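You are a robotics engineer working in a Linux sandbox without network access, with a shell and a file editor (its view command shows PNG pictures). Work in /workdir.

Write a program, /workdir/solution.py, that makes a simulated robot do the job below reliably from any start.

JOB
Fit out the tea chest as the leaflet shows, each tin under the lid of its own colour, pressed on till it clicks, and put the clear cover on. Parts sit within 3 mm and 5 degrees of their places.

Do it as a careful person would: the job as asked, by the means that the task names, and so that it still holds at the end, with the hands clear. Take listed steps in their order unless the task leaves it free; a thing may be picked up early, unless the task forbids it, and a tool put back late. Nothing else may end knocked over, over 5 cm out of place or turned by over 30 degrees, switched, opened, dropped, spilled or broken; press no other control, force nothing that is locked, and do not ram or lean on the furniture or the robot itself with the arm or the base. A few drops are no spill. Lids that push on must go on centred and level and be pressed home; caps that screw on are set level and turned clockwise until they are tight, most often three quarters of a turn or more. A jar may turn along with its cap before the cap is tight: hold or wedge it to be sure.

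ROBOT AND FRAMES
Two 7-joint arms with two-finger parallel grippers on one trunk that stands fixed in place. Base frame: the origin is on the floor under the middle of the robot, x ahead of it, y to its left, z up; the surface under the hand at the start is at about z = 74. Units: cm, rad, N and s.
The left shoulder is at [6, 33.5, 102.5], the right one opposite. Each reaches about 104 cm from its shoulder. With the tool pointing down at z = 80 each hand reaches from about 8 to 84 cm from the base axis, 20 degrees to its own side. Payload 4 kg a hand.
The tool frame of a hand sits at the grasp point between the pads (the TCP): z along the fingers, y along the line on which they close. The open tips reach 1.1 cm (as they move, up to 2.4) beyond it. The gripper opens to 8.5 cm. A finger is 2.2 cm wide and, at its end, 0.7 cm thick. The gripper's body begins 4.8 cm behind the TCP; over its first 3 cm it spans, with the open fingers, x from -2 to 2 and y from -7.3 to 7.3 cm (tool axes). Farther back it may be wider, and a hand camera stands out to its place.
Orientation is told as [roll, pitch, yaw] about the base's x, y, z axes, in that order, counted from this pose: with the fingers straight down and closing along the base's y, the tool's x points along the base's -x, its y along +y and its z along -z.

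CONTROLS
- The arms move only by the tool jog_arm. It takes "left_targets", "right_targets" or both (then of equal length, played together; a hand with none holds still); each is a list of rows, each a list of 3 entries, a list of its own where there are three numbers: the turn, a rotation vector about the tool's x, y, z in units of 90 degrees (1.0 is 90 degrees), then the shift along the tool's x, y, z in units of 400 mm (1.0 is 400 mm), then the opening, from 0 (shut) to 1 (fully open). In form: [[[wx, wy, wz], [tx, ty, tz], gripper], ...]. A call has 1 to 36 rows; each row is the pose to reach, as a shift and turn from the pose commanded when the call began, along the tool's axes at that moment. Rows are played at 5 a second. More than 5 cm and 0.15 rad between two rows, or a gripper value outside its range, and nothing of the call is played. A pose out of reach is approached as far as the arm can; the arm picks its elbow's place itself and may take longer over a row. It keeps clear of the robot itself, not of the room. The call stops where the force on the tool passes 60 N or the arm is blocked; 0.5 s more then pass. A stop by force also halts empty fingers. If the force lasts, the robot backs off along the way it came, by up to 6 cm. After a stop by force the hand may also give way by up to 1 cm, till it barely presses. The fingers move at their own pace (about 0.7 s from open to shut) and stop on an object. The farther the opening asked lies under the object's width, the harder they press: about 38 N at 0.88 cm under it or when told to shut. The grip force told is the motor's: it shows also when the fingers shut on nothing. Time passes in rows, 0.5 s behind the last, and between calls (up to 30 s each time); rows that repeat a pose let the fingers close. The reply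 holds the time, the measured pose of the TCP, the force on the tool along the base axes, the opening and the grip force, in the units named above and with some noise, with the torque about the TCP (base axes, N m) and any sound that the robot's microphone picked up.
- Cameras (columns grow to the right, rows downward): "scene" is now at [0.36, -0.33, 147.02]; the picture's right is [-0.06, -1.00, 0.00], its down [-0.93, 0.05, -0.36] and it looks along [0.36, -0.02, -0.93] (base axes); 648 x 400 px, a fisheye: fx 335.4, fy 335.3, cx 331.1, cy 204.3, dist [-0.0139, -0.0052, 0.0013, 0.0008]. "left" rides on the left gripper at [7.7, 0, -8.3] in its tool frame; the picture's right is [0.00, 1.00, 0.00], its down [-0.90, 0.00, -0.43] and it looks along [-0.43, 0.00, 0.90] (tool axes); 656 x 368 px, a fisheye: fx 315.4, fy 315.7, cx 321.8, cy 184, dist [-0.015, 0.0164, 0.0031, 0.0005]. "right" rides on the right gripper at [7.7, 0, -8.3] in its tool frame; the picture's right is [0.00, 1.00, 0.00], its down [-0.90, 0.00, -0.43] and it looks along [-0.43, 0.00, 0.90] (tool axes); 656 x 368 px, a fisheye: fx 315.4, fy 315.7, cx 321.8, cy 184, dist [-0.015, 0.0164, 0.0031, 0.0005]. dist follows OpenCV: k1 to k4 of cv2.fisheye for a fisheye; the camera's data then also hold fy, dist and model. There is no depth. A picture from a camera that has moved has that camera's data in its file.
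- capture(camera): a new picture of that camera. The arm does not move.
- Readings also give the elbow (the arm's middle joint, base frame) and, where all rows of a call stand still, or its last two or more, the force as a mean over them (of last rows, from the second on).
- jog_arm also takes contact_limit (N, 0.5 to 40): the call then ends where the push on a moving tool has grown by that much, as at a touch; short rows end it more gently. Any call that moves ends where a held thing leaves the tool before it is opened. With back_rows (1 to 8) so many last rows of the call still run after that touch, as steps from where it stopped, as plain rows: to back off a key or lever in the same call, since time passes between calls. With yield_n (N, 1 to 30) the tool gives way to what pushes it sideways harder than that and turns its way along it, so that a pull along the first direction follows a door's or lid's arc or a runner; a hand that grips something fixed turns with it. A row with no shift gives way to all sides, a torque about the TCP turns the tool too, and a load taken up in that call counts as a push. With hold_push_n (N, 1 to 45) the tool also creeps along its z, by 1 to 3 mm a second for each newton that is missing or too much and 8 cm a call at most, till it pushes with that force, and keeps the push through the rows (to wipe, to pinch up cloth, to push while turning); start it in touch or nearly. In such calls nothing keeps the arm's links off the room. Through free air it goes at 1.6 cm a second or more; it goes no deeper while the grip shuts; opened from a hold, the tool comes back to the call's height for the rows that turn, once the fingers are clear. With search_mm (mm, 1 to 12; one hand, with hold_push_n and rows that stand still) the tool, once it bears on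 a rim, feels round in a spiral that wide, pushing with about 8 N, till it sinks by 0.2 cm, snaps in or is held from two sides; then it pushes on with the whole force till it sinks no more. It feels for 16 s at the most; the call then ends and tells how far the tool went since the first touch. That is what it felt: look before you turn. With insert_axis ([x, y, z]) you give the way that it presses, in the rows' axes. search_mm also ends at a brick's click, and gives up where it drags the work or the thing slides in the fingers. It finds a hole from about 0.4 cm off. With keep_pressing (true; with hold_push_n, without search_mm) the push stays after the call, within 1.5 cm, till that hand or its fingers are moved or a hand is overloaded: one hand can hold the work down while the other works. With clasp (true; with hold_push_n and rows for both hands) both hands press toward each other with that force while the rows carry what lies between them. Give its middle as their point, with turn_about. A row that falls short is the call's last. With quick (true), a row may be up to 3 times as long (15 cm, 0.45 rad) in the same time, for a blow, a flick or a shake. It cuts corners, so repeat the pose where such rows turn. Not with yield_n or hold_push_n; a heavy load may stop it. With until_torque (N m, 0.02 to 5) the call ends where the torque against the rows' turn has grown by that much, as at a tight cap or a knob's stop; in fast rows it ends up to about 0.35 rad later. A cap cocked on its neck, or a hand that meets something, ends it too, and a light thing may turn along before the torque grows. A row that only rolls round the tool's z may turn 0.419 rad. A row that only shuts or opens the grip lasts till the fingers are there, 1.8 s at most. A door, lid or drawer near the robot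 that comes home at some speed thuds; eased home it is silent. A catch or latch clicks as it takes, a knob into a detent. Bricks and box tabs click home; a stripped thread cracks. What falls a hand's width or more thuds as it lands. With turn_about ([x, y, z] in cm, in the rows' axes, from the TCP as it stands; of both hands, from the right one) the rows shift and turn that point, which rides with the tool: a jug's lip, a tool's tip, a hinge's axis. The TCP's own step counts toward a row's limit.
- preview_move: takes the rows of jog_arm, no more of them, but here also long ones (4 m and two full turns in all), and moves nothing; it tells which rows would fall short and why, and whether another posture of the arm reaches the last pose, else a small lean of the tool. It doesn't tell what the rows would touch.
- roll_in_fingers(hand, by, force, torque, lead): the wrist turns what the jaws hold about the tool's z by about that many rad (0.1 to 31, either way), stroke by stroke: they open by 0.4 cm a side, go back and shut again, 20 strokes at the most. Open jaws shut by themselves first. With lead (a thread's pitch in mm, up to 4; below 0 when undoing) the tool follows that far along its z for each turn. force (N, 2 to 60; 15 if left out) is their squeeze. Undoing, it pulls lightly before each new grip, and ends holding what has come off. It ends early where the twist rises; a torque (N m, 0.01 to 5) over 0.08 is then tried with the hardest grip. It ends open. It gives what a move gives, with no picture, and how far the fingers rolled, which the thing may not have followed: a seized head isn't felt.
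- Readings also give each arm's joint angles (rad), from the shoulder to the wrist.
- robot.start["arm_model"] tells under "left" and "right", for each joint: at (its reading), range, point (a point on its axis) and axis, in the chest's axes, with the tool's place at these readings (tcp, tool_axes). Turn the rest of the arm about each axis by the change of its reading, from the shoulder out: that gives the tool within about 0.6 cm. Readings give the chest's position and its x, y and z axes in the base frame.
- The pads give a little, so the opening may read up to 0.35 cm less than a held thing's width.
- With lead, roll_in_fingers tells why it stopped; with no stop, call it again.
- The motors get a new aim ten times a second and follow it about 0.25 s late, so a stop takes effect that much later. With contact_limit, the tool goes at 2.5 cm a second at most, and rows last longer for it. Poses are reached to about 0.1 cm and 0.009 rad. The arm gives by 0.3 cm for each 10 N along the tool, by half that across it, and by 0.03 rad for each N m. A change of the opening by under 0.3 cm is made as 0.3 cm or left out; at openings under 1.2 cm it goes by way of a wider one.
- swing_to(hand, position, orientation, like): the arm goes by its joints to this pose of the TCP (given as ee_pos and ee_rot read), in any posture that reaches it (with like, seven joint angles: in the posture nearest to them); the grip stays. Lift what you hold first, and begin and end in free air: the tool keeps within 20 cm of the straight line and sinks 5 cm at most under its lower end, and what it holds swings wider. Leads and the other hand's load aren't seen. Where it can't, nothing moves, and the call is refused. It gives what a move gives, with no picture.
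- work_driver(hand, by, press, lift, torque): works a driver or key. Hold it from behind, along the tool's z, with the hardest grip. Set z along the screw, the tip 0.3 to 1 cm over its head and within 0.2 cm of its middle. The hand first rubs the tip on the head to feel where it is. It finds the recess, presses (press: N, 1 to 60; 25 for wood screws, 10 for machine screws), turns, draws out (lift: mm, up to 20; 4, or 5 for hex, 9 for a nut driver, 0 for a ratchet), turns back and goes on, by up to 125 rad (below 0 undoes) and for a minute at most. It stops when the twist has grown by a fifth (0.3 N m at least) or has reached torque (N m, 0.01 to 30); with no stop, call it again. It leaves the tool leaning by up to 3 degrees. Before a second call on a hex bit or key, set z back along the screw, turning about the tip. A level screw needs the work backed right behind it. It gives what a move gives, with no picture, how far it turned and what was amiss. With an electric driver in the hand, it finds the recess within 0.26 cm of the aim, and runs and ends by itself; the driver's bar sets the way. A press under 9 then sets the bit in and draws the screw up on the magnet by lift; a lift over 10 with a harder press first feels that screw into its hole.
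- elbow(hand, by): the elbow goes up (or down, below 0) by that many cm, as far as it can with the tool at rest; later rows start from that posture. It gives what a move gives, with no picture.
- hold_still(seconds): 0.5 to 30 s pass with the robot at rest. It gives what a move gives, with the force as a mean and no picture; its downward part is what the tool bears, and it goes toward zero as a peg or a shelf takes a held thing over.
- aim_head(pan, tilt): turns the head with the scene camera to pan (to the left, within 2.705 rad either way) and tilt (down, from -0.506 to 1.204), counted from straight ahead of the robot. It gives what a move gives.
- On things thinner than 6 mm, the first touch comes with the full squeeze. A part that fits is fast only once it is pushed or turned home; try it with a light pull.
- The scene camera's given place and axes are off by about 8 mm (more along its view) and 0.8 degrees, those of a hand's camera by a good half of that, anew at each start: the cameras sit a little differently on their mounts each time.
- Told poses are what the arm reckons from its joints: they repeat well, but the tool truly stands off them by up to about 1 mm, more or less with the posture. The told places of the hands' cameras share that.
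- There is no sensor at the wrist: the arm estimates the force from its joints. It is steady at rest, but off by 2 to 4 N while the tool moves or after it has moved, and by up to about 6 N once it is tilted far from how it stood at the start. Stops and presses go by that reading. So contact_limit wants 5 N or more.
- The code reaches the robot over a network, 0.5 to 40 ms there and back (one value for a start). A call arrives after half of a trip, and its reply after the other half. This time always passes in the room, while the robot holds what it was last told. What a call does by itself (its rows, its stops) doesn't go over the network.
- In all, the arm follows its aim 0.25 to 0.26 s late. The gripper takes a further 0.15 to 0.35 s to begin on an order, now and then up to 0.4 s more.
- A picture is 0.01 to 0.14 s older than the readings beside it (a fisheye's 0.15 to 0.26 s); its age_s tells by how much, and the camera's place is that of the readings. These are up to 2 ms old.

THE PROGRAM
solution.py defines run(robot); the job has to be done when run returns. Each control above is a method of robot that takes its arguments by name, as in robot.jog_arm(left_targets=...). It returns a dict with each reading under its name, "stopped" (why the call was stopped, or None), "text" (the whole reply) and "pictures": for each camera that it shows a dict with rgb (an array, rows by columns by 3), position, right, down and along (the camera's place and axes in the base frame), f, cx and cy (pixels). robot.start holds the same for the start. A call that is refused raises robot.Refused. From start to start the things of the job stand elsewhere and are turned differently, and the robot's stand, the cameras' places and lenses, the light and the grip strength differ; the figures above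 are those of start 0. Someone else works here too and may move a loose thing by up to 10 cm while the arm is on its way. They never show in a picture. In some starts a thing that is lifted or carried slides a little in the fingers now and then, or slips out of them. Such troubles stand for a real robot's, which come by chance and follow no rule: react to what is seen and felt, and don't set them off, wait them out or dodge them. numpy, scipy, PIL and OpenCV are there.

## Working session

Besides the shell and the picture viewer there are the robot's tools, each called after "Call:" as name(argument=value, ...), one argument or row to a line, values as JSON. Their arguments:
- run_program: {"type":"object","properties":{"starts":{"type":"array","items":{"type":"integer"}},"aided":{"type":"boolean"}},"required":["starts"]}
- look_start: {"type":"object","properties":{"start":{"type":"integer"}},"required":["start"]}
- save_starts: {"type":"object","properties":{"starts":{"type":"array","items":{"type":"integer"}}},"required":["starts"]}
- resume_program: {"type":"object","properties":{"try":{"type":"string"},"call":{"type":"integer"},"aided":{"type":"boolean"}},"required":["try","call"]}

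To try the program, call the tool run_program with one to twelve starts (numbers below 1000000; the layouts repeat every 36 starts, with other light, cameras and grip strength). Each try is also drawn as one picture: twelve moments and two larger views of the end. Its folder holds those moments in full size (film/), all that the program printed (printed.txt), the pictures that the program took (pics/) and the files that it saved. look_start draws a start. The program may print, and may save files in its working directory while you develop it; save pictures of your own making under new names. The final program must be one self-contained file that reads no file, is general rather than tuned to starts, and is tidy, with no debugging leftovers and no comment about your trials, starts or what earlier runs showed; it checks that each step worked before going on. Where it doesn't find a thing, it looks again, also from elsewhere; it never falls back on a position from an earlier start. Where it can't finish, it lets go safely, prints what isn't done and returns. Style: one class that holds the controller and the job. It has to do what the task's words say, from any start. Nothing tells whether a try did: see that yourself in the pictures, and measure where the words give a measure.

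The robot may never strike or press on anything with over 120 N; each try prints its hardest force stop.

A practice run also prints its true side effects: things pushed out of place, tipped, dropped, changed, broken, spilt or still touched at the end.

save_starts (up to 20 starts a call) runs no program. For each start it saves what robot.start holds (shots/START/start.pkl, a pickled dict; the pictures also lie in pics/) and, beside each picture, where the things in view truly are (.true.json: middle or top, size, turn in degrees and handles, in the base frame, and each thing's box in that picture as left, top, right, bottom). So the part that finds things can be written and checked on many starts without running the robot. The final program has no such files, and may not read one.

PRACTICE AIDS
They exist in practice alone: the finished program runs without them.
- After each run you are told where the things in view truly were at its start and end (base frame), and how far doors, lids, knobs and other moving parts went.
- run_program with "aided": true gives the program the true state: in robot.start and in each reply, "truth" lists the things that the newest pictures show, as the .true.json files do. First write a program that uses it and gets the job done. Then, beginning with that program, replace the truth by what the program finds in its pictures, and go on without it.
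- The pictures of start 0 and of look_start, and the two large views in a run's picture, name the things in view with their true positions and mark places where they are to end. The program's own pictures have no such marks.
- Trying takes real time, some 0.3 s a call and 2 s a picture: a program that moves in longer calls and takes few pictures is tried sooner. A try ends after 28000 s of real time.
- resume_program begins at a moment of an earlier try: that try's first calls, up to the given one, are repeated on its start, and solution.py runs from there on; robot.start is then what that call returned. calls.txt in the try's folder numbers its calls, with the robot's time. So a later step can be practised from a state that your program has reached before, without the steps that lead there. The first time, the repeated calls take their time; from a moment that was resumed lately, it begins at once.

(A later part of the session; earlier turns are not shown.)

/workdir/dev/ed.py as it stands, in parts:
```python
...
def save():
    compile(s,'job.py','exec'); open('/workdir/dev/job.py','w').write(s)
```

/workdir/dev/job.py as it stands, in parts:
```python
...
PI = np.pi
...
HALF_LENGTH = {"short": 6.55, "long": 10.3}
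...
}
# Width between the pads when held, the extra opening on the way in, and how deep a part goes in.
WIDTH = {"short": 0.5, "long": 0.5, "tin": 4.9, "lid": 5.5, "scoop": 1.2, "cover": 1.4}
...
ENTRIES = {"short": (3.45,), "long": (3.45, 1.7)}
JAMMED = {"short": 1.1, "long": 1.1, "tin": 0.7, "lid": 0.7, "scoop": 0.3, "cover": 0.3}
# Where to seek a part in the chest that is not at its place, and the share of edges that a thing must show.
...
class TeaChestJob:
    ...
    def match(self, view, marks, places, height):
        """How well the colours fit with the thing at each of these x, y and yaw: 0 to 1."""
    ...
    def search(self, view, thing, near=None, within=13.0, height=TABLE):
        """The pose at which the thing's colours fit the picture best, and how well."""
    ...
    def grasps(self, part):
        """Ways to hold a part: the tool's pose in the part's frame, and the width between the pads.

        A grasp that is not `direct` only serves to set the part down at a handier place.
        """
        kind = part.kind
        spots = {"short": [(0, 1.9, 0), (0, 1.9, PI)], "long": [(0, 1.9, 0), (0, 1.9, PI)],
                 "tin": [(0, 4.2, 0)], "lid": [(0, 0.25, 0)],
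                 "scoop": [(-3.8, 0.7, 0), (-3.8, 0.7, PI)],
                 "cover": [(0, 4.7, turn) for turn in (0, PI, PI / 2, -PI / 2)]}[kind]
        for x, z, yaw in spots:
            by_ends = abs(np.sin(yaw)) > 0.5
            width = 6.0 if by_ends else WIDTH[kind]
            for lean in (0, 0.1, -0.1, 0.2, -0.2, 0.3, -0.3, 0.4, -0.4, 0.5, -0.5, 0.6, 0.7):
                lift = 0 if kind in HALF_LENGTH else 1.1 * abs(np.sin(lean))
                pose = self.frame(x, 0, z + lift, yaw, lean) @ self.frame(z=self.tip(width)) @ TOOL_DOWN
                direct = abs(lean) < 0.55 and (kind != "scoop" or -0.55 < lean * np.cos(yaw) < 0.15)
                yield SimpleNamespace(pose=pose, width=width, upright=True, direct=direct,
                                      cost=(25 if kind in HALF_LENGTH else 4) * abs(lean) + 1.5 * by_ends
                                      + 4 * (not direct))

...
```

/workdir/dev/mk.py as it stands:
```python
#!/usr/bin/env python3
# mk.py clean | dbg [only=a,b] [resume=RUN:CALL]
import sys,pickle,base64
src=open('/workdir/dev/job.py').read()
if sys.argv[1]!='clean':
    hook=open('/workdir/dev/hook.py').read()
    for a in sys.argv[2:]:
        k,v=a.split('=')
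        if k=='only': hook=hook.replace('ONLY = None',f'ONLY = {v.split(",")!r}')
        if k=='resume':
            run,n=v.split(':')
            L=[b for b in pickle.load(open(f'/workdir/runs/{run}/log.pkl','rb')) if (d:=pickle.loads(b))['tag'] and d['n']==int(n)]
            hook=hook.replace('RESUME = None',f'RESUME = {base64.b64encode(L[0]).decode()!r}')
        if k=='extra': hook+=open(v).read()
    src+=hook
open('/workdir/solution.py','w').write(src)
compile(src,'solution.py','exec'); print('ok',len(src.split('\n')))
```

```bash
cd /workdir; grep -n "=== cover" -A 75 runs/024_start13/log.txt | cut -c1-190 | grep -v "fit chest"; grep -B14 -A14 "MISSED" runs/024_start37/log.txt | cut -c1-190 | grep -v "fit chest"
```

```text
843:=== cover (call 420)
844-    plan cover right cost 1.4 pick (77.12 -32.53 81.25 | -168.6 5.7 0.0)
845-  [421] t734 park>travel 17  L [40.97 50.98 97.1 ] [-0.007, -0.002, 3.139] F[0.1, -1.8, 1.4] w8.53 g0.1
846-  [422] t737 approach>travel 15  R [ 77.33 -32.53  87.88] [0.0, 0.101, -2.946] F[0.9, -0.7, -0.1] w8.53 g0.0
847-  [423] look right (approach)
848-    search cover 0.93 (79.64 -32.88 74.00 | 17.0 -0.0 0.0) err[0.24 0.12 0.  ] 3.0deg
849-    fit cover 0.75 (79.41 -33.06 74.00 | 14.3 -0.0 0.0) err[ 0.01 -0.06  0.  ] 0.3deg
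850-    fit cover 0.62 (79.45 -33.05 74.00 | 14.3 -0.0 0.0) err[ 0.05 -0.05  0.  ] 0.3deg
851-    plan cover right cost 1.4 pick (79.22 -33.11 81.25 | -165.7 5.7 0.0)
852-  [424] t739 grab>travel 5  R [ 79.27 -33.08  83.59] [0.0, 0.099, -2.89] F[1.3, -0.7, 0.6] w3.43 g0.0
853-  [425] t741 grab>move 5 {'contact_limit': 10} R [ 79.21 -33.15  81.25] [0.0, 0.099, -2.89] F[1.0, 0.3, 0.4] w3.43 g0.1
854-  [426] t742 grab>set_opening 2  R [ 79.2  -33.12  81.25] [0.0, 0.099, -2.89] F[0.3, 0.3, 0.7] w1.4 g28.2
855-  [427] t743 pick>move 3  R [ 79.19 -33.12  83.28] [0.0, 0.099, -2.89] F[1.1, -0.4, -2.9] w1.4 g28.0
856-  [428] t748 line_up>travel 22  R [55.67  1.83 91.35] [0.0, 0.103, 3.033] F[1.0, 0.6, -2.8] w1.4 g28.4
857-  [429] look right (line_up)
858-    fit cover 1.00 (55.96 1.74 84.00 | -6.2 -0.2 -0.0) err[ 0.05 -0.06 -0.1 ] -0.2deg
859-    fit cover 1.00 (55.94 1.74 83.95 | -6.2 -0.1 -0.0) err[ 0.03 -0.06 -0.15] -0.2deg
860-    fit cover 0.38 (55.92 1.74 83.81 | -6.2 0.0 -0.0) err[ 0.02 -0.06 -0.29] -0.2deg
861-    grip cover True change (-0.00 -0.00 0.00 | 0.0 0.0 0.0)
864-  [430] t750 lower>move 6  R [50.74  2.36 88.21] [-0.002, 0.096, 3.025] F[0.6, 0.0, -2.7] w1.4 g28.4
865-  [431] t753 place>lower 11 {'contact_limit': 8} R [50.77  2.39 84.55] [-0.001, 0.101, 3.027] F[1.5, 0.1, -2.1] w1.4 g28.7  !! stopped in row 11 (right hand): touch
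866-  [432] t756 place>move 10  R [50.71  2.51 93.6 ] [-0.002, 0.105, 3.025] F[1.5, 0.7, -3.9] w1.4 g27.9
867-  [433] t760 put_down>travel 15  R [ 50.72 -30.11  85.93] [0.002, 0.094, 3.138] F[0.4, 0.0, -3.1] w1.4 g28.4
868-  [434] t763 put_down>move 14 {'contact_limit': 12} R [ 50.82 -29.99  81.77] [0.0, 0.1, -3.136] F[1.5, -0.5, -3.4] w1.4 g28.4  !! stopped in row 13 (right hand): touch
869-  [435] t764 release>set_opening 2  R [ 50.73 -29.99  81.76] [0.0, 0.1, -3.136] F[1.5, -0.3, 0.4] w2.37 g0.0
870-  [436] t765 release>move 3  R [ 50.77 -29.97  85.25] [0.0, 0.1, -3.136] F[0.4, 0.0, 0.7] w2.37 g0.1
871-    plan cover right cost 0.7 pick (51.00 -30.00 81.15 | 180.0 -0.0 0.0)
872-  [437] t767 approach>travel 4  R [ 50.98 -30.05  87.67] [0.0, 0.0, 3.14] F[0.3, -0.2, 0.5] w8.53 g0.1
873-  [438] look right (approach)
874-    search cover 0.96 (51.32 -30.12 74.00 | 1.4 -0.0 0.0) err[ 0.32 -0.12  0.  ] 1.4deg
875-    fit cover 1.00 (51.05 -30.02 74.00 | 0.3 -0.0 0.0) err[ 0.05 -0.02  0.  ] 0.3deg
876-    fit cover 1.00 (51.05 -30.02 74.00 | 0.3 -0.0 0.0) err[ 0.05 -0.02  0.  ] 0.3deg
877-    plan cover right cost 0.7 pick (51.05 -30.02 81.15 | -179.7 -0.0 0.0)
878-  [439] t769 grab>travel 4  R [ 51.05 -30.05  83.51] [0.0, -0.003, -3.135] F[1.3, -0.2, 0.2] w3.41 g0.0
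879-  [440] t771 grab>move 5 {'contact_limit': 10} R [ 51.08 -29.97  81.13] [0.0, -0.002, -3.135] F[1.5, 0.2, 0.5] w3.41 g0.0
880-  [441] t772 grab>set_opening 2  R [ 51.08 -29.98  81.12] [0.002, -0.002, -3.135] F[1.1, -0.8, 0.1] w1.4 g30.0
881-  [442] t773 pick>move 3  R [ 51.08 -29.95  83.16] [0.0, -0.002, -3.135] F[1.4, 0.4, -3.3] w1.4 g30.4
882-  [443] t777 line_up>travel 16  R [55.94  1.73 90.73] [0.002, -0.002, 3.025] F[0.7, -0.5, -2.9] w1.4 g30.3
883-  [444] look right (line_up)
884-    fit cover 1.00 (55.89 1.66 83.56 | -6.7 0.2 -0.1) err[ 0.1  -0.04 -0.04] 0.3deg
885-    fit cover 1.00 (55.87 1.66 83.53 | -6.7 0.4 -0.1) err[ 0.09 -0.04 -0.07] 0.3deg
886-    fit cover 0.38 (55.88 1.66 83.40 | -6.7 0.2 -0.1) err[ 0.09 -0.04 -0.2 ] 0.3deg
887-    grip cover True change (-0.00 -0.00 0.00 | -0.0 0.0 -0.0)
890-  [445] t779 lower>move 6  R [50.98  2.21 88.04] [0.0, 0.002, 3.033] F[2.1, -1.0, -3.1] w1.4 g30.6
891-  [446] t782 place>lower 11 {'contact_limit': 8} R [51.01  2.34 83.9 ] [-0.002, 0.0, 3.032] F[2.9, -0.5, 2.6] w1.4 g30.8
892-  [447] t784 release>set_opening 2  R [51.01  2.33 83.91] [-0.002, 0.002, 3.032] F[0.8, -0.1, 0.8] w2.37 g0.1
893-  [448] t785 release>move 3  R [50.89  2.33 87.15] [-0.002, 0.009, 3.031] F[1.2, -0.5, 0.2] w2.37 g0.0
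894-  [449] t787 look_at>travel 6  R [49.47  7.25 90.4 ] [0.0, 0.298, 3.028] F[1.5, 0.2, 0.0] w8.53 g0.1
895-  [450] look right (look_at)
896-  [451] t788 look_at>travel 6  R [48.26 -2.69 90.55] [0.0, 0.298, 3.028] F[1.1, 0.0, 1.7] w8.53 g0.0
897-  [452] look right (look_at)
900-    fit cover 0.93 (50.92 2.35 76.65 | -6.5 -0.0 0.0) err[ 0.02  0.05 -0.15] -0.5deg shift (0.00 0.00 0.00 | 0.0 -0.0 0.0)
901-    fit cover 0.93 (50.92 2.35 76.65 | -6.4 -0.0 0.0) err[ 0.02  0.05 -0.15] -0.4deg shift (0.00 0.00 0.00 | 0.0 -0.0 0.0)
902-    offset cover 0.09,-0.07 (0.06 0.07 2.72 | 180.0 -0.0 0.0)
903-  [453] t793 park>travel 18  R [ 41.03 -51.03  96.99] [-0.004, 0.005, -3.138] F[0.8, 0.9, 0.5] w8.53 g0.1
904-The tea chest is fitted out.
905-calls 453 cpu 70 robot time 792.7
  [140] t259 approach>travel 16  L [46.22 37.51 86.77] [0.0, 0.0, -2.623] F[-0.5, -2.4, 0.0] w8.52 g0.1
  [141] look left (approach)
    search blue tin 0.96 (45.96 37.28 74.00 | 31.4 -0.0 0.0) err[-0.34 -0.12  0.  ]
    fit blue tin 1.00 (46.27 37.44 74.00 | 31.4 -0.0 0.0) err[-0.03  0.04  0.  ]
    fit blue tin 1.00 (46.28 37.44 74.00 | 31.4 -0.0 0.0) err[-0.02  0.04  0.  ]
    search white tin 0.58 (60.80 37.52 74.00 | 149.3 -0.0 0.0) err[ 0.   -0.28  0.  ]
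    fit white tin 1.00 (60.76 37.75 74.00 | 149.3 -0.0 0.0) err[-0.04 -0.05  0.  ]
    fit white tin 1.00 (60.76 37.75 74.00 | 149.3 -0.0 0.0) err[-0.04 -0.05  0.  ]
    plan blue tin left cost 0.5 pick (46.28 37.44 80.32 | -148.6 -0.0 0.0)
  [142] t262 grab>travel 4  L [46.24 37.41 82.06] [0.0, -0.002, -2.592] F[-0.7, -2.2, 0.3] w6.91 g0.0
  [143] t263 grab>move 4 {'contact_limit': 10} L [46.29 37.38 80.3 ] [0.0, -0.002, -2.592] F[-0.9, -1.1, -0.6] w6.91 g0.0
  [144] t264 grab>set_opening 2  L [46.28 37.38 80.3 ] [0.0, -0.002, -2.592] F[-0.9, -1.2, -0.5] w3.91 g0.0
  [145] t266 grab>set_opening 2  L [46.28 37.38 80.31] [0.0, -0.002, -2.592] F[-0.8, -1.2, -0.5] w6.91 g0.0
  [146] t266 grab>move 1  L [46.28 37.48 82.09] [0.0, 0.002, -2.599] F[0.0, -1.7, -0.8] w6.91 g0.0
   MISSED blue tin call 146
    plan blue tin left cost 0.7 pick (46.28 37.44 80.32 | 121.4 -0.0 0.0)
  [147] t271 approach>travel 16  L [46.32 37.47 86.84] [0.0, 0.002, 2.117] F[1.3, -2.4, -0.1] w8.52 g0.0
  [148] look left (approach)
    search blue tin 0.95 (51.80 45.48 74.00 | -93.5 0.0 0.0) err[ 0.3  -0.22  0.  ]
    fit blue tin 1.00 (51.50 45.64 74.00 | -93.5 -0.0 0.0) err[ 0.   -0.06  0.  ]
    fit blue tin 1.00 (51.50 45.64 74.00 | -93.5 -0.0 0.0) err[ 0.   -0.06  0.  ]
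    search white tin 0.91 (60.88 38.08 74.00 | -142.3 0.0 0.0) err[0.08 0.28 0.  ]
    fit white tin 1.00 (60.77 37.74 74.00 | -142.3 -0.0 0.0) err[-0.03 -0.06  0.  ]
    fit white tin 1.00 (60.77 37.74 74.00 | -142.3 -0.0 0.0) err[-0.03 -0.06  0.  ]
    plan blue tin left cost 0.6 pick (51.50 45.64 80.32 | 131.5 -0.0 0.0)
  [149] t274 approach>travel 6  L [51.48 45.57 88.27] [0.002, -0.001, 2.297] F[-0.3, -2.5, 2.6] w8.52 g0.2
  [150] look left (approach)
    search blue tin 0.96 (51.20 45.84 74.00 | -46.9 0.0 0.0) err[-0.3   0.14  0.  ]
    fit blue tin 1.00 (51.47 45.61 74.00 | -46.9 -0.0 0.0) err[-0.03 -0.09  0.  ]
```

```bash
cd /workdir; python3 - <<'E'
import glob,re
for f in sorted(glob.glob('runs/02[34]*/log.txt')):
    L=open(f).read().split('\n'); cur=''
    for i,l in enumerate(L):
        if l.startswith('==='): cur=l[4:].split(' (')[0]
        if ('>lower' in l or 'put_down>move' in l or 'grab>move' in l or 'nudge>move' in l) and 'touch' in l:
            prev=[x for x in L[:i] if re.match(r'  \[\d+\] t',x)][-1]
            z=lambda s: re.search(r'[LR] \[([^\]]*)\]',s).group(1).split()[2]
            print(f[5:16],cur,re.search(r'\] t\d+ (\S+ \d+)',l).group(1),'from',z(prev),'to',z(l),re.search(r'F\[[^\]]*\]',l).group(0),l.split('!!')[1][:50])
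E
grep -h "place>lower" runs/024*/log.txt | grep -v touch | sed -E 's/.*F\[[^,]*, [^,]*, ([^]]*)\] w([0-9.]*).*/\2 \1/' | awk '{k=int($1+0.5); a[k]=a[k]" "$2} END{for(k in a) print k":"a[k]}'
```

```text
023_start36 short divider place>lower 24 from 84.17 to 79.04 F[0.7, -1.1, 3.6]  stopped in row 24 (left hand): touch
023_start36 red lid place>lower 5 from 82.76 to 81.31 F[-0.1, -1.0, 2.7]  stopped in row 5 (right hand): touch
023_start36 yellow lid place>lower 5 from 82.76 to 81.25 F[0.9, 0.9, 1.9]  stopped in row 5 (right hand): touch
023_start36 blue lid place>lower 5 from 82.91 to 81.36 F[0.6, 0.5, 2.2]  stopped in row 5 (right hand): touch
023_start36 white lid place>lower 5 from 82.76 to 81.25 F[1.0, 1.2, 1.8]  stopped in row 5 (right hand): touch
023_start36 purple lid place>lower 5 from 82.77 to 81.25 F[0.4, 0.2, 1.5]  stopped in row 5 (right hand): touch
023_start36 cover put_down>move 14 from 85.43 to 80.71 F[1.0, 0.7, -1.7]  stopped in row 14 (right hand): touch
023_start36 cover place>lower 11 from 87.95 to 83.97 F[1.1, 0.7, -0.2]  stopped in row 11 (right hand): touch
023_start39 long divider place>lower 35 from 84.16 to 79.51 F[-0.5, 1.5, 0.8]  stopped in row 35 (left hand): touch
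023_start39 purple lid place>lower 5 from 82.83 to 81.27 F[1.7, 1.1, 0.5]  stopped in row 5 (right hand): touch
023_start39 cover place>lower 11 from 87.99 to 83.94 F[1.3, 0.7, -1.8]  stopped in row 11 (right hand): touch
023_start42 long divider put_down>move 14 from 81.98 to 77.69 F[-0.6, 1.7, 0.0]  stopped in row 14 (left hand): touch
023_start42 green lid place>lower 5 from 82.91 to 81.36 F[-0.4, -0.3, 0.5]  stopped in row 5 (left hand): touch
023_start42 white lid place>lower 5 from 82.62 to 81.21 F[-0.2, -0.7, -0.2]  stopped in row 5 (right hand): touch
023_start42 scoop put_down>move 14 from 81.83 to 77.35 F[-1.0, 1.0, 0.6]  stopped in row 14 (left hand): touch
023_start42 cover place>lower 11 from 87.98 to 84.07 F[-0.3, 0.8, -3.1]  stopped in row 11 (right hand): touch
023_start43 green lid place>lower 5 from 82.85 to 81.27 F[0.0, -0.8, 2.0]  stopped in row 5 (right hand): touch
023_start43 green lid adjust>lower 3 from 81.76 to 81.1 F[-0.2, -0.6, 1.5]  stopped in row 3 (right hand): touch
023_start43 white lid adjust>lower 3 from 81.73 to 81.09 F[0.1, -0.4, 1.4]  stopped in row 3 (right hand): touch
023_start43 purple lid place>lower 5 from 82.87 to 81.34 F[-2.3, 0.4, 0.2]  stopped in row 5 (right hand): touch
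023_start43 cover place>lower 11 from 88.21 to 84.12 F[-1.8, -0.5, 0.4]  stopped in row 11 (right hand): touch
023_start44 short divider put_down>move 15 from 82.97 to 78.33 F[-0.2, 0.1, 0.2]  stopped in row 15 (left hand): touch
023_start45 scoop put_down>move 14 from 81.94 to 77.34 F[-2.4, -2.2, 2.3]  stopped in row 14 (left hand): touch
023_start46 short divider place>lower 24 from 84.13 to 79.1 F[0.7, 1.1, 1.1]  stopped in row 24 (left hand): touch
023_start46 short divider place>lower 24 from 84.16 to 79.03 F[0.0, 1.1, 0.8]  stopped in row 24 (left hand): touch
023_start46 green lid place>lower 5 from 82.91 to 81.26 F[-1.3, -0.1, 1.1]  stopped in row 5 (right hand): touch
023_start46 yellow lid place>lower 5 from 82.79 to 81.3 F[0.0, -0.3, 0.5]  stopped in row 5 (right hand): touch
023_start46 white lid place>lower 5 from 82.86 to 81.29 F[0.5, -1.0, 1.1]  stopped in row 5 (right hand): touch
023_start46 purple lid place>lower 5 from 82.9 to 81.4 F[-0.5, -0.6, 2.2]  stopped in row 5 (right hand): touch
023_start46 cover place>lower 11 from 88.17 to 84.04 F[0.4, -1.1, -2.2]  stopped in row 11 (right hand): touch
023_start47 red lid place>lower 5 from 82.84 to 81.28 F[0.6, -0.4, 1.3]  stopped in row 5 (right hand): touch
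023_start47 green lid place>lower 5 from 82.6 to 81.06 F[2.2, 2.0, 0.1]  stopped in row 5 (right hand): touch
023_start47 yellow lid place>lower 5 from 82.81 to 81.21 F[1.9, -0.4, 1.5]  stopped in row 5 (right hand): touch
023_start47 blue lid place>lower 5 from 82.72 to 81.27 F[1.0, 2.0, 0.9]  stopped in row 5 (right hand): touch
023_start47 white lid place>lower 5 from 82.71 to 81.24 F[0.1, 1.6, 0.3]  stopped in row 5 (right hand): touch
023_start47 purple lid place>lower 5 from 82.59 to 81.1 F[1.4, 0.0, 1.7]  stopped in row 5 (right hand): touch
023_start47 cover place>lower 11 from 87.61 to 83.6 F[-0.4, 0.9, -4.2]  stopped in row 11 (right hand): touch
024_start12 green lid put_down>move 14 from 80.66 to 76.24 F[0.6, -0.5, -0.2]  stopped in row 14 (right hand): touch
024_start12 green lid place>lower 5 from 82.87 to 81.39 F[0.9, 0.3, -0.1]  stopped in row 5 (right hand): touch
024_start12 yellow lid place>lower 5 from 82.88 to 81.34 F[0.8, -0.9, -0.8]  stopped in row 5 (right hand): touch
024_start12 blue lid place>lower 5 from 82.77 to 81.33 F[0.4, 0.1, -0.1]  stopped in row 5 (right hand): touch
024_start12 white lid place>lower 5 from 82.82 to 81.34 F[-0.2, 1.8, 2.7]  stopped in row 5 (left hand): touch
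024_start12 purple lid place>lower 5 from 82.8 to 81.32 F[0.4, 1.1, 0.4]  stopped in row 5 (right hand): touch
024_start12 cover place>lower 11 from 88.14 to 84.04 F[-0.7, -1.3, -4.6]  stopped in row 11 (right hand): touch
024_start13 short divider place>lower 24 from 84.11 to 79.2 F[-0.4, 0.3, 3.6]  stopped in row 24 (left hand): touch
024_start13 short divider place>lower 24 from 84.06 to 79.43 F[-1.4, -0.4, 3.3]  stopped in row 24 (left hand): touch
024_start13 green tin place>lower 11 from 84.95 to 81.04 F[-0.8, 0.5, 4.9]  stopped in row 11 (left hand): touch
024_start13 white tin put_down>move 14 from 83.19 to 79.47 F[-0.4, -2.1, 3.3]  stopped in row 13 (left hand): touch
024_start13 purple tin adjust>lower 3 from 81.76 to 81.08 F[-2.0, 0.1, 3.8]  stopped in row 3 (left hand): touch
024_start13 white lid place>lower 5 from 82.78 to 81.27 F[-0.1, -1.0, 4.7]  stopped in row 5 (left hand): touch
024_start13 cover place>lower 11 from 88.21 to 84.55 F[1.5, 0.1, -2.1]  stopped in row 11 (right hand): touch
024_start13 cover put_down>move 14 from 85.93 to 81.77 F[1.5, -0.5, -3.4]  stopped in row 13 (right hand): touch
024_start14 short divider place>lower 24 from 84.03 to 78.97 F[0.8, 0.7, 1.8]  stopped in row 24 (left hand): touch
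024_start14 yellow tin place>lower 11 from 85.15 to 81.24 F[-0.3, 2.5, 2.4]  stopped in row 11 (left hand): touch
024_start14 green lid place>lower 5 from 82.71 to 81.26 F[-0.4, -0.9, 0.8]  stopped in row 5 (right hand): touch
024_start14 yellow lid place>lower 5 from 82.89 to 81.35 F[-1.0, -1.9, 1.4]  stopped in row 5 (right hand): touch
024_start14 blue lid place>lower 5 from 82.74 to 81.25 F[-0.8, -1.7, 0.9]  stopped in row 5 (right hand): touch
024_start14 white lid place>lower 5 from 82.79 to 81.27 F[0.8, -1.1, 1.2]  stopped in row 5 (right hand): touch
024_start14 purple lid place>lower 5 from 82.77 to 81.32 F[0.1, 2.0, 1.8]  stopped in row 5 (left hand): touch
024_start14 cover place>lower 11 from 87.91 to 83.95 F[-0.5, -1.2, -1.9]  stopped in row 11 (right hand): touch
024_start37 purple tin put_down>move 15 from 85.17 to 80.54 F[-0.5, -2.6, 2.2]  stopped in row 15 (left hand): touch
024_start37 red lid place>lower 5 from 82.79 to 81.35 F[0.2, 0.4, 0.3]  stopped in row 5 (right hand): touch
024_start37 red lid adjust>lower 3 from 81.67 to 81.09 F[-1.3, 1.2, -0.2]  stopped in row 3 (right hand): touch
024_start37 green lid place>lower 5 from 82.87 to 81.33 F[0.1, -0.1, -0.8]  stopped in row 5 (right hand): touch
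024_start37 blue lid place>lower 5 from 82.91 to 81.33 F[1.1, 0.2, 0.3]  stopped in row 5 (right hand): touch
024_start37 white lid adjust>lower 3 from 81.74 to 81.17 F[-1.1, 0.6, -1.2]  stopped in row 3 (right hand): touch
024_start37 purple lid place>lower 5 from 82.71 to 81.27 F[-0.3, 0.1, -1.0]  stopped in row 5 (right hand): touch
024_start37 scoop put_down>move 14 from 81.73 to 77.35 F[-0.8, -0.2, -0.1]  stopped in row 14 (right hand): touch
024_start38 yellow lid place>lower 5 from 82.79 to 81.28 F[0.8, 0.6, 1.2]  stopped in row 5 (right hand): touch
024_start38 purple lid place>lower 5 from 82.84 to 81.34 F[-0.6, -0.7, 1.2]  stopped in row 5 (right hand): touch
024_start40 short divider put_down>move 14 from 82.01 to 77.46 F[1.9, -0.2, -0.5]  stopped in row 14 (right hand): touch
024_start40 long divider place>lower 35 from 84.26 to 79.12 F[0.4, 1.5, 0.9]  stopped in row 35 (left hand): touch
024_start40 red lid place>lower 5 from 82.82 to 81.4 F[1.5, -2.2, 1.3]  stopped in row 5 (right hand): touch
024_start40 white lid place>lower 5 from 82.8 to 81.36 F[2.2, -2.5, 0.5]  stopped in row 5 (right hand): touch
024_start41 short divider place>lower 24 from 84.1 to 79.41 F[-2.5, -0.2, 2.0]  stopped in row 24 (left hand): touch
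024_start41 long divider grab>move 11 from 81.64 to 78.71 F[-2.7, -1.6, 1.7]  stopped in row 10 (left hand): touch
024_start41 long divider grab>move 10 from 81.77 to 77.96 F[-2.8, -0.4, 1.4]  stopped in row 10 (left hand): touch
024_start41 long divider grab>move 10 from 81.64 to 77.88 F[-3.4, 0.0, 1.8]  stopped in row 10 (left hand): touch
024_start41 long divider grab>move 10 from 81.67 to 78.97 F[-2.1, -1.2, 1.9]  stopped in row 9 (left hand): touch
024_start41 long divider grab>move 11 from 81.5 to 78.72 F[-2.3, -1.7, 2.9]  stopped in row 10 (left hand): touch
024_start41 long divider grab>move 10 from 81.41 to 77.94 F[-2.4, -2.0, 0.0]  stopped in row 10 (left hand): touch
024_start41 long divider grab>move 10 from 81.41 to 77.93 F[-3.2, -2.3, 2.4]  stopped in row 10 (left hand): touch
024_start41 long divider grab>move 11 from 81.44 to 77.94 F[-3.8, -1.4, 1.3]  stopped in row 11 (left hand): touch
024_start41 long divider grab>move 10 from 81.4 to 77.72 F[-2.3, 0.2, 2.6]  stopped in row 10 (left hand): touch
024_start41 long divider grab>move 11 from 81.44 to 81.33 F[-2.0, -1.7, 0.7]  stopped in row 4 (left hand): touch
024_start41 long divider grab>move 10 from 81.34 to 77.72 F[-1.7, 0.3, 0.3]  stopped in row 10 (left hand): touch
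024_start41 long divider grab>move 10 from 81.41 to 78.77 F[-3.6, 0.3, 2.2]  stopped in row 9 (left hand): touch
024_start44 white tin adjust>lower 3 from 81.83 to 81.19 F[-0.2, 0.5, 2.2]  stopped in row 3 (right hand): touch
024_start44 red lid place>lower 5 from 82.75 to 81.26 F[0.6, 0.1, 2.6]  stopped in row 5 (right hand): touch
024_start44 blue lid place>lower 5 from 82.78 to 81.25 F[-2.2, -0.7, 2.5]  stopped in row 5 (right hand): touch
024_start44 white lid place>lower 5 from 82.93 to 81.37 F[-1.5, -1.1, 4.0]  stopped in row 5 (right hand): touch
024_start44 cover place>lower 11 from 88.04 to 84.02 F[-3.8, -1.6, 0.2]  stopped in row 11 (right hand): touch
0: 6.2 7.6 5.4 5.6 5.9 6.7 5.3 7.2 6.6 4.3 2.6 8.5 7.2 4.9 3.0 5.0 2.8 3.8 2.8 2.6 4.5
1: -0.3 4.0 2.6 5.0 3.5 -0.3 -1.5 5.4 1.7 3.3 1.2 1.5 5.6 3.3 0.3
5: 5.3 5.7 4.9 6.9 6.3 7.4 3.8 7.0 7.3 6.7 7.6 7.0 8.1 5.6 5.8 4.9 3.4 5.9 5.7 5.3 6.1 6.4 7.0 6.9 4.6 5.9 7.6 5.7 5.8 7.0 7.4 7.5 7.2 3.8 5.2 3.9 4.1 3.8 5.6 5.3 4.5 4.4 4.5 6.5 3.8
6: 4.8 7.1 6.9 6.4 5.1 -3.3 7.0 6.3 7.9 5.7 5.9 5.0 5.9 8.3 8.9 9.4
```

```bash
cd /workdir; python3 - <<'E'
import sys; sys.path.insert(0,'/workdir/dev'); import ed; from ed import *
rep('"scoop": 0.3, "cover": 0.3}','"scoop": 0.3, "cover": 1.0}')
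rep("""                yield SimpleNamespace(pose=pose, width=width, upright=True, direct=direct,
                                      cost=(25 if kind in HALF_LENGTH else 4) * abs(lean) + 1.5 * by_ends
                                      + 4 * (not direct))""","""                cost = (25 if kind in HALF_LENGTH else 4) * abs(lean) + 4 * (not direct) + awkward
                yield SimpleNamespace(pose=pose, width=width, upright=True, direct=direct, cost=cost)""")
rep("""        spots = {"short": [(0, 1.9, 0), (0, 1.9, PI)], "long": [(0, 1.9, 0), (0, 1.9, PI)],
                 "tin": [(0, 4.2, 0)], "lid": [(0, 0.25, 0)],
                 "scoop": [(-3.8, 0.7, 0), (-3.8, 0.7, PI)],
                 "cover": [(0, 4.7, turn) for turn in (0, PI, PI / 2, -PI / 2)]}[kind]
        for x, z, yaw in spots:
            by_ends = abs(np.sin(yaw)) > 0.5
            width = 6.0 if by_ends else WIDTH[kind]
""","""        for x, z, yaw, awkward in GRASPS[kind]:
            width = 6.0 if abs(np.sin(yaw)) > 0.5 else WIDTH[kind]
""")
rep("""# Width between the pads when held""","""# Where the fingertips take a part: x, z, the tool's yaw, and how much that way is to be avoided.
GRASPS = {**{kind: [(0, 1.9, 0, 0), (0, 1.9, PI, 0)] for kind in HALF_LENGTH},
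          "tin": [(0, 4.2, 0, 0)], "lid": [(0, 0.25, 0, 0)], "scoop": [(-3.8, 0.7, PI, 0), (-3.8, 0.7, 0, 3)],
          "cover": [(0, 4.7, k * PI / 2, 1.5 * (k % 2)) for k in range(4)]}
# Width between the pads when held""")
save()
E
ls runs/024_start13 runs/024_start13/film; ls runs/024_start13/pics | tail -8; cat runs/024_start13/printed.txt | tail -30 | cut -c1-400; tail -3 runs/024_start13/calls.txt
```

```text
runs/024_start13:
calls.txt
film
film.png
log.pkl
log.txt
pics
printed.txt
solution.py

runs/024_start13/film:
00_0s.png
01_39s.png
02_66s.png
03_107s.png
04_155s.png
05_193s.png
06_266s.png
07_333s.png
08_463s.png
09_639s.png
10_709s.png
11_793s.png
488_right.json
488_right.png
494_right.json
494_right.png
500_right.json
500_right.png
503_right.json
503_right.png
The tea chest is fitted out.
calls 453 cpu 70 robot time 792.7
451 788.4 s jog_arm
452 788.4 s capture
453 792.7 s jog_arm
```

```bash
cd /workdir; python3 dev/mk.py dbg
```

```text
ok 1882
```

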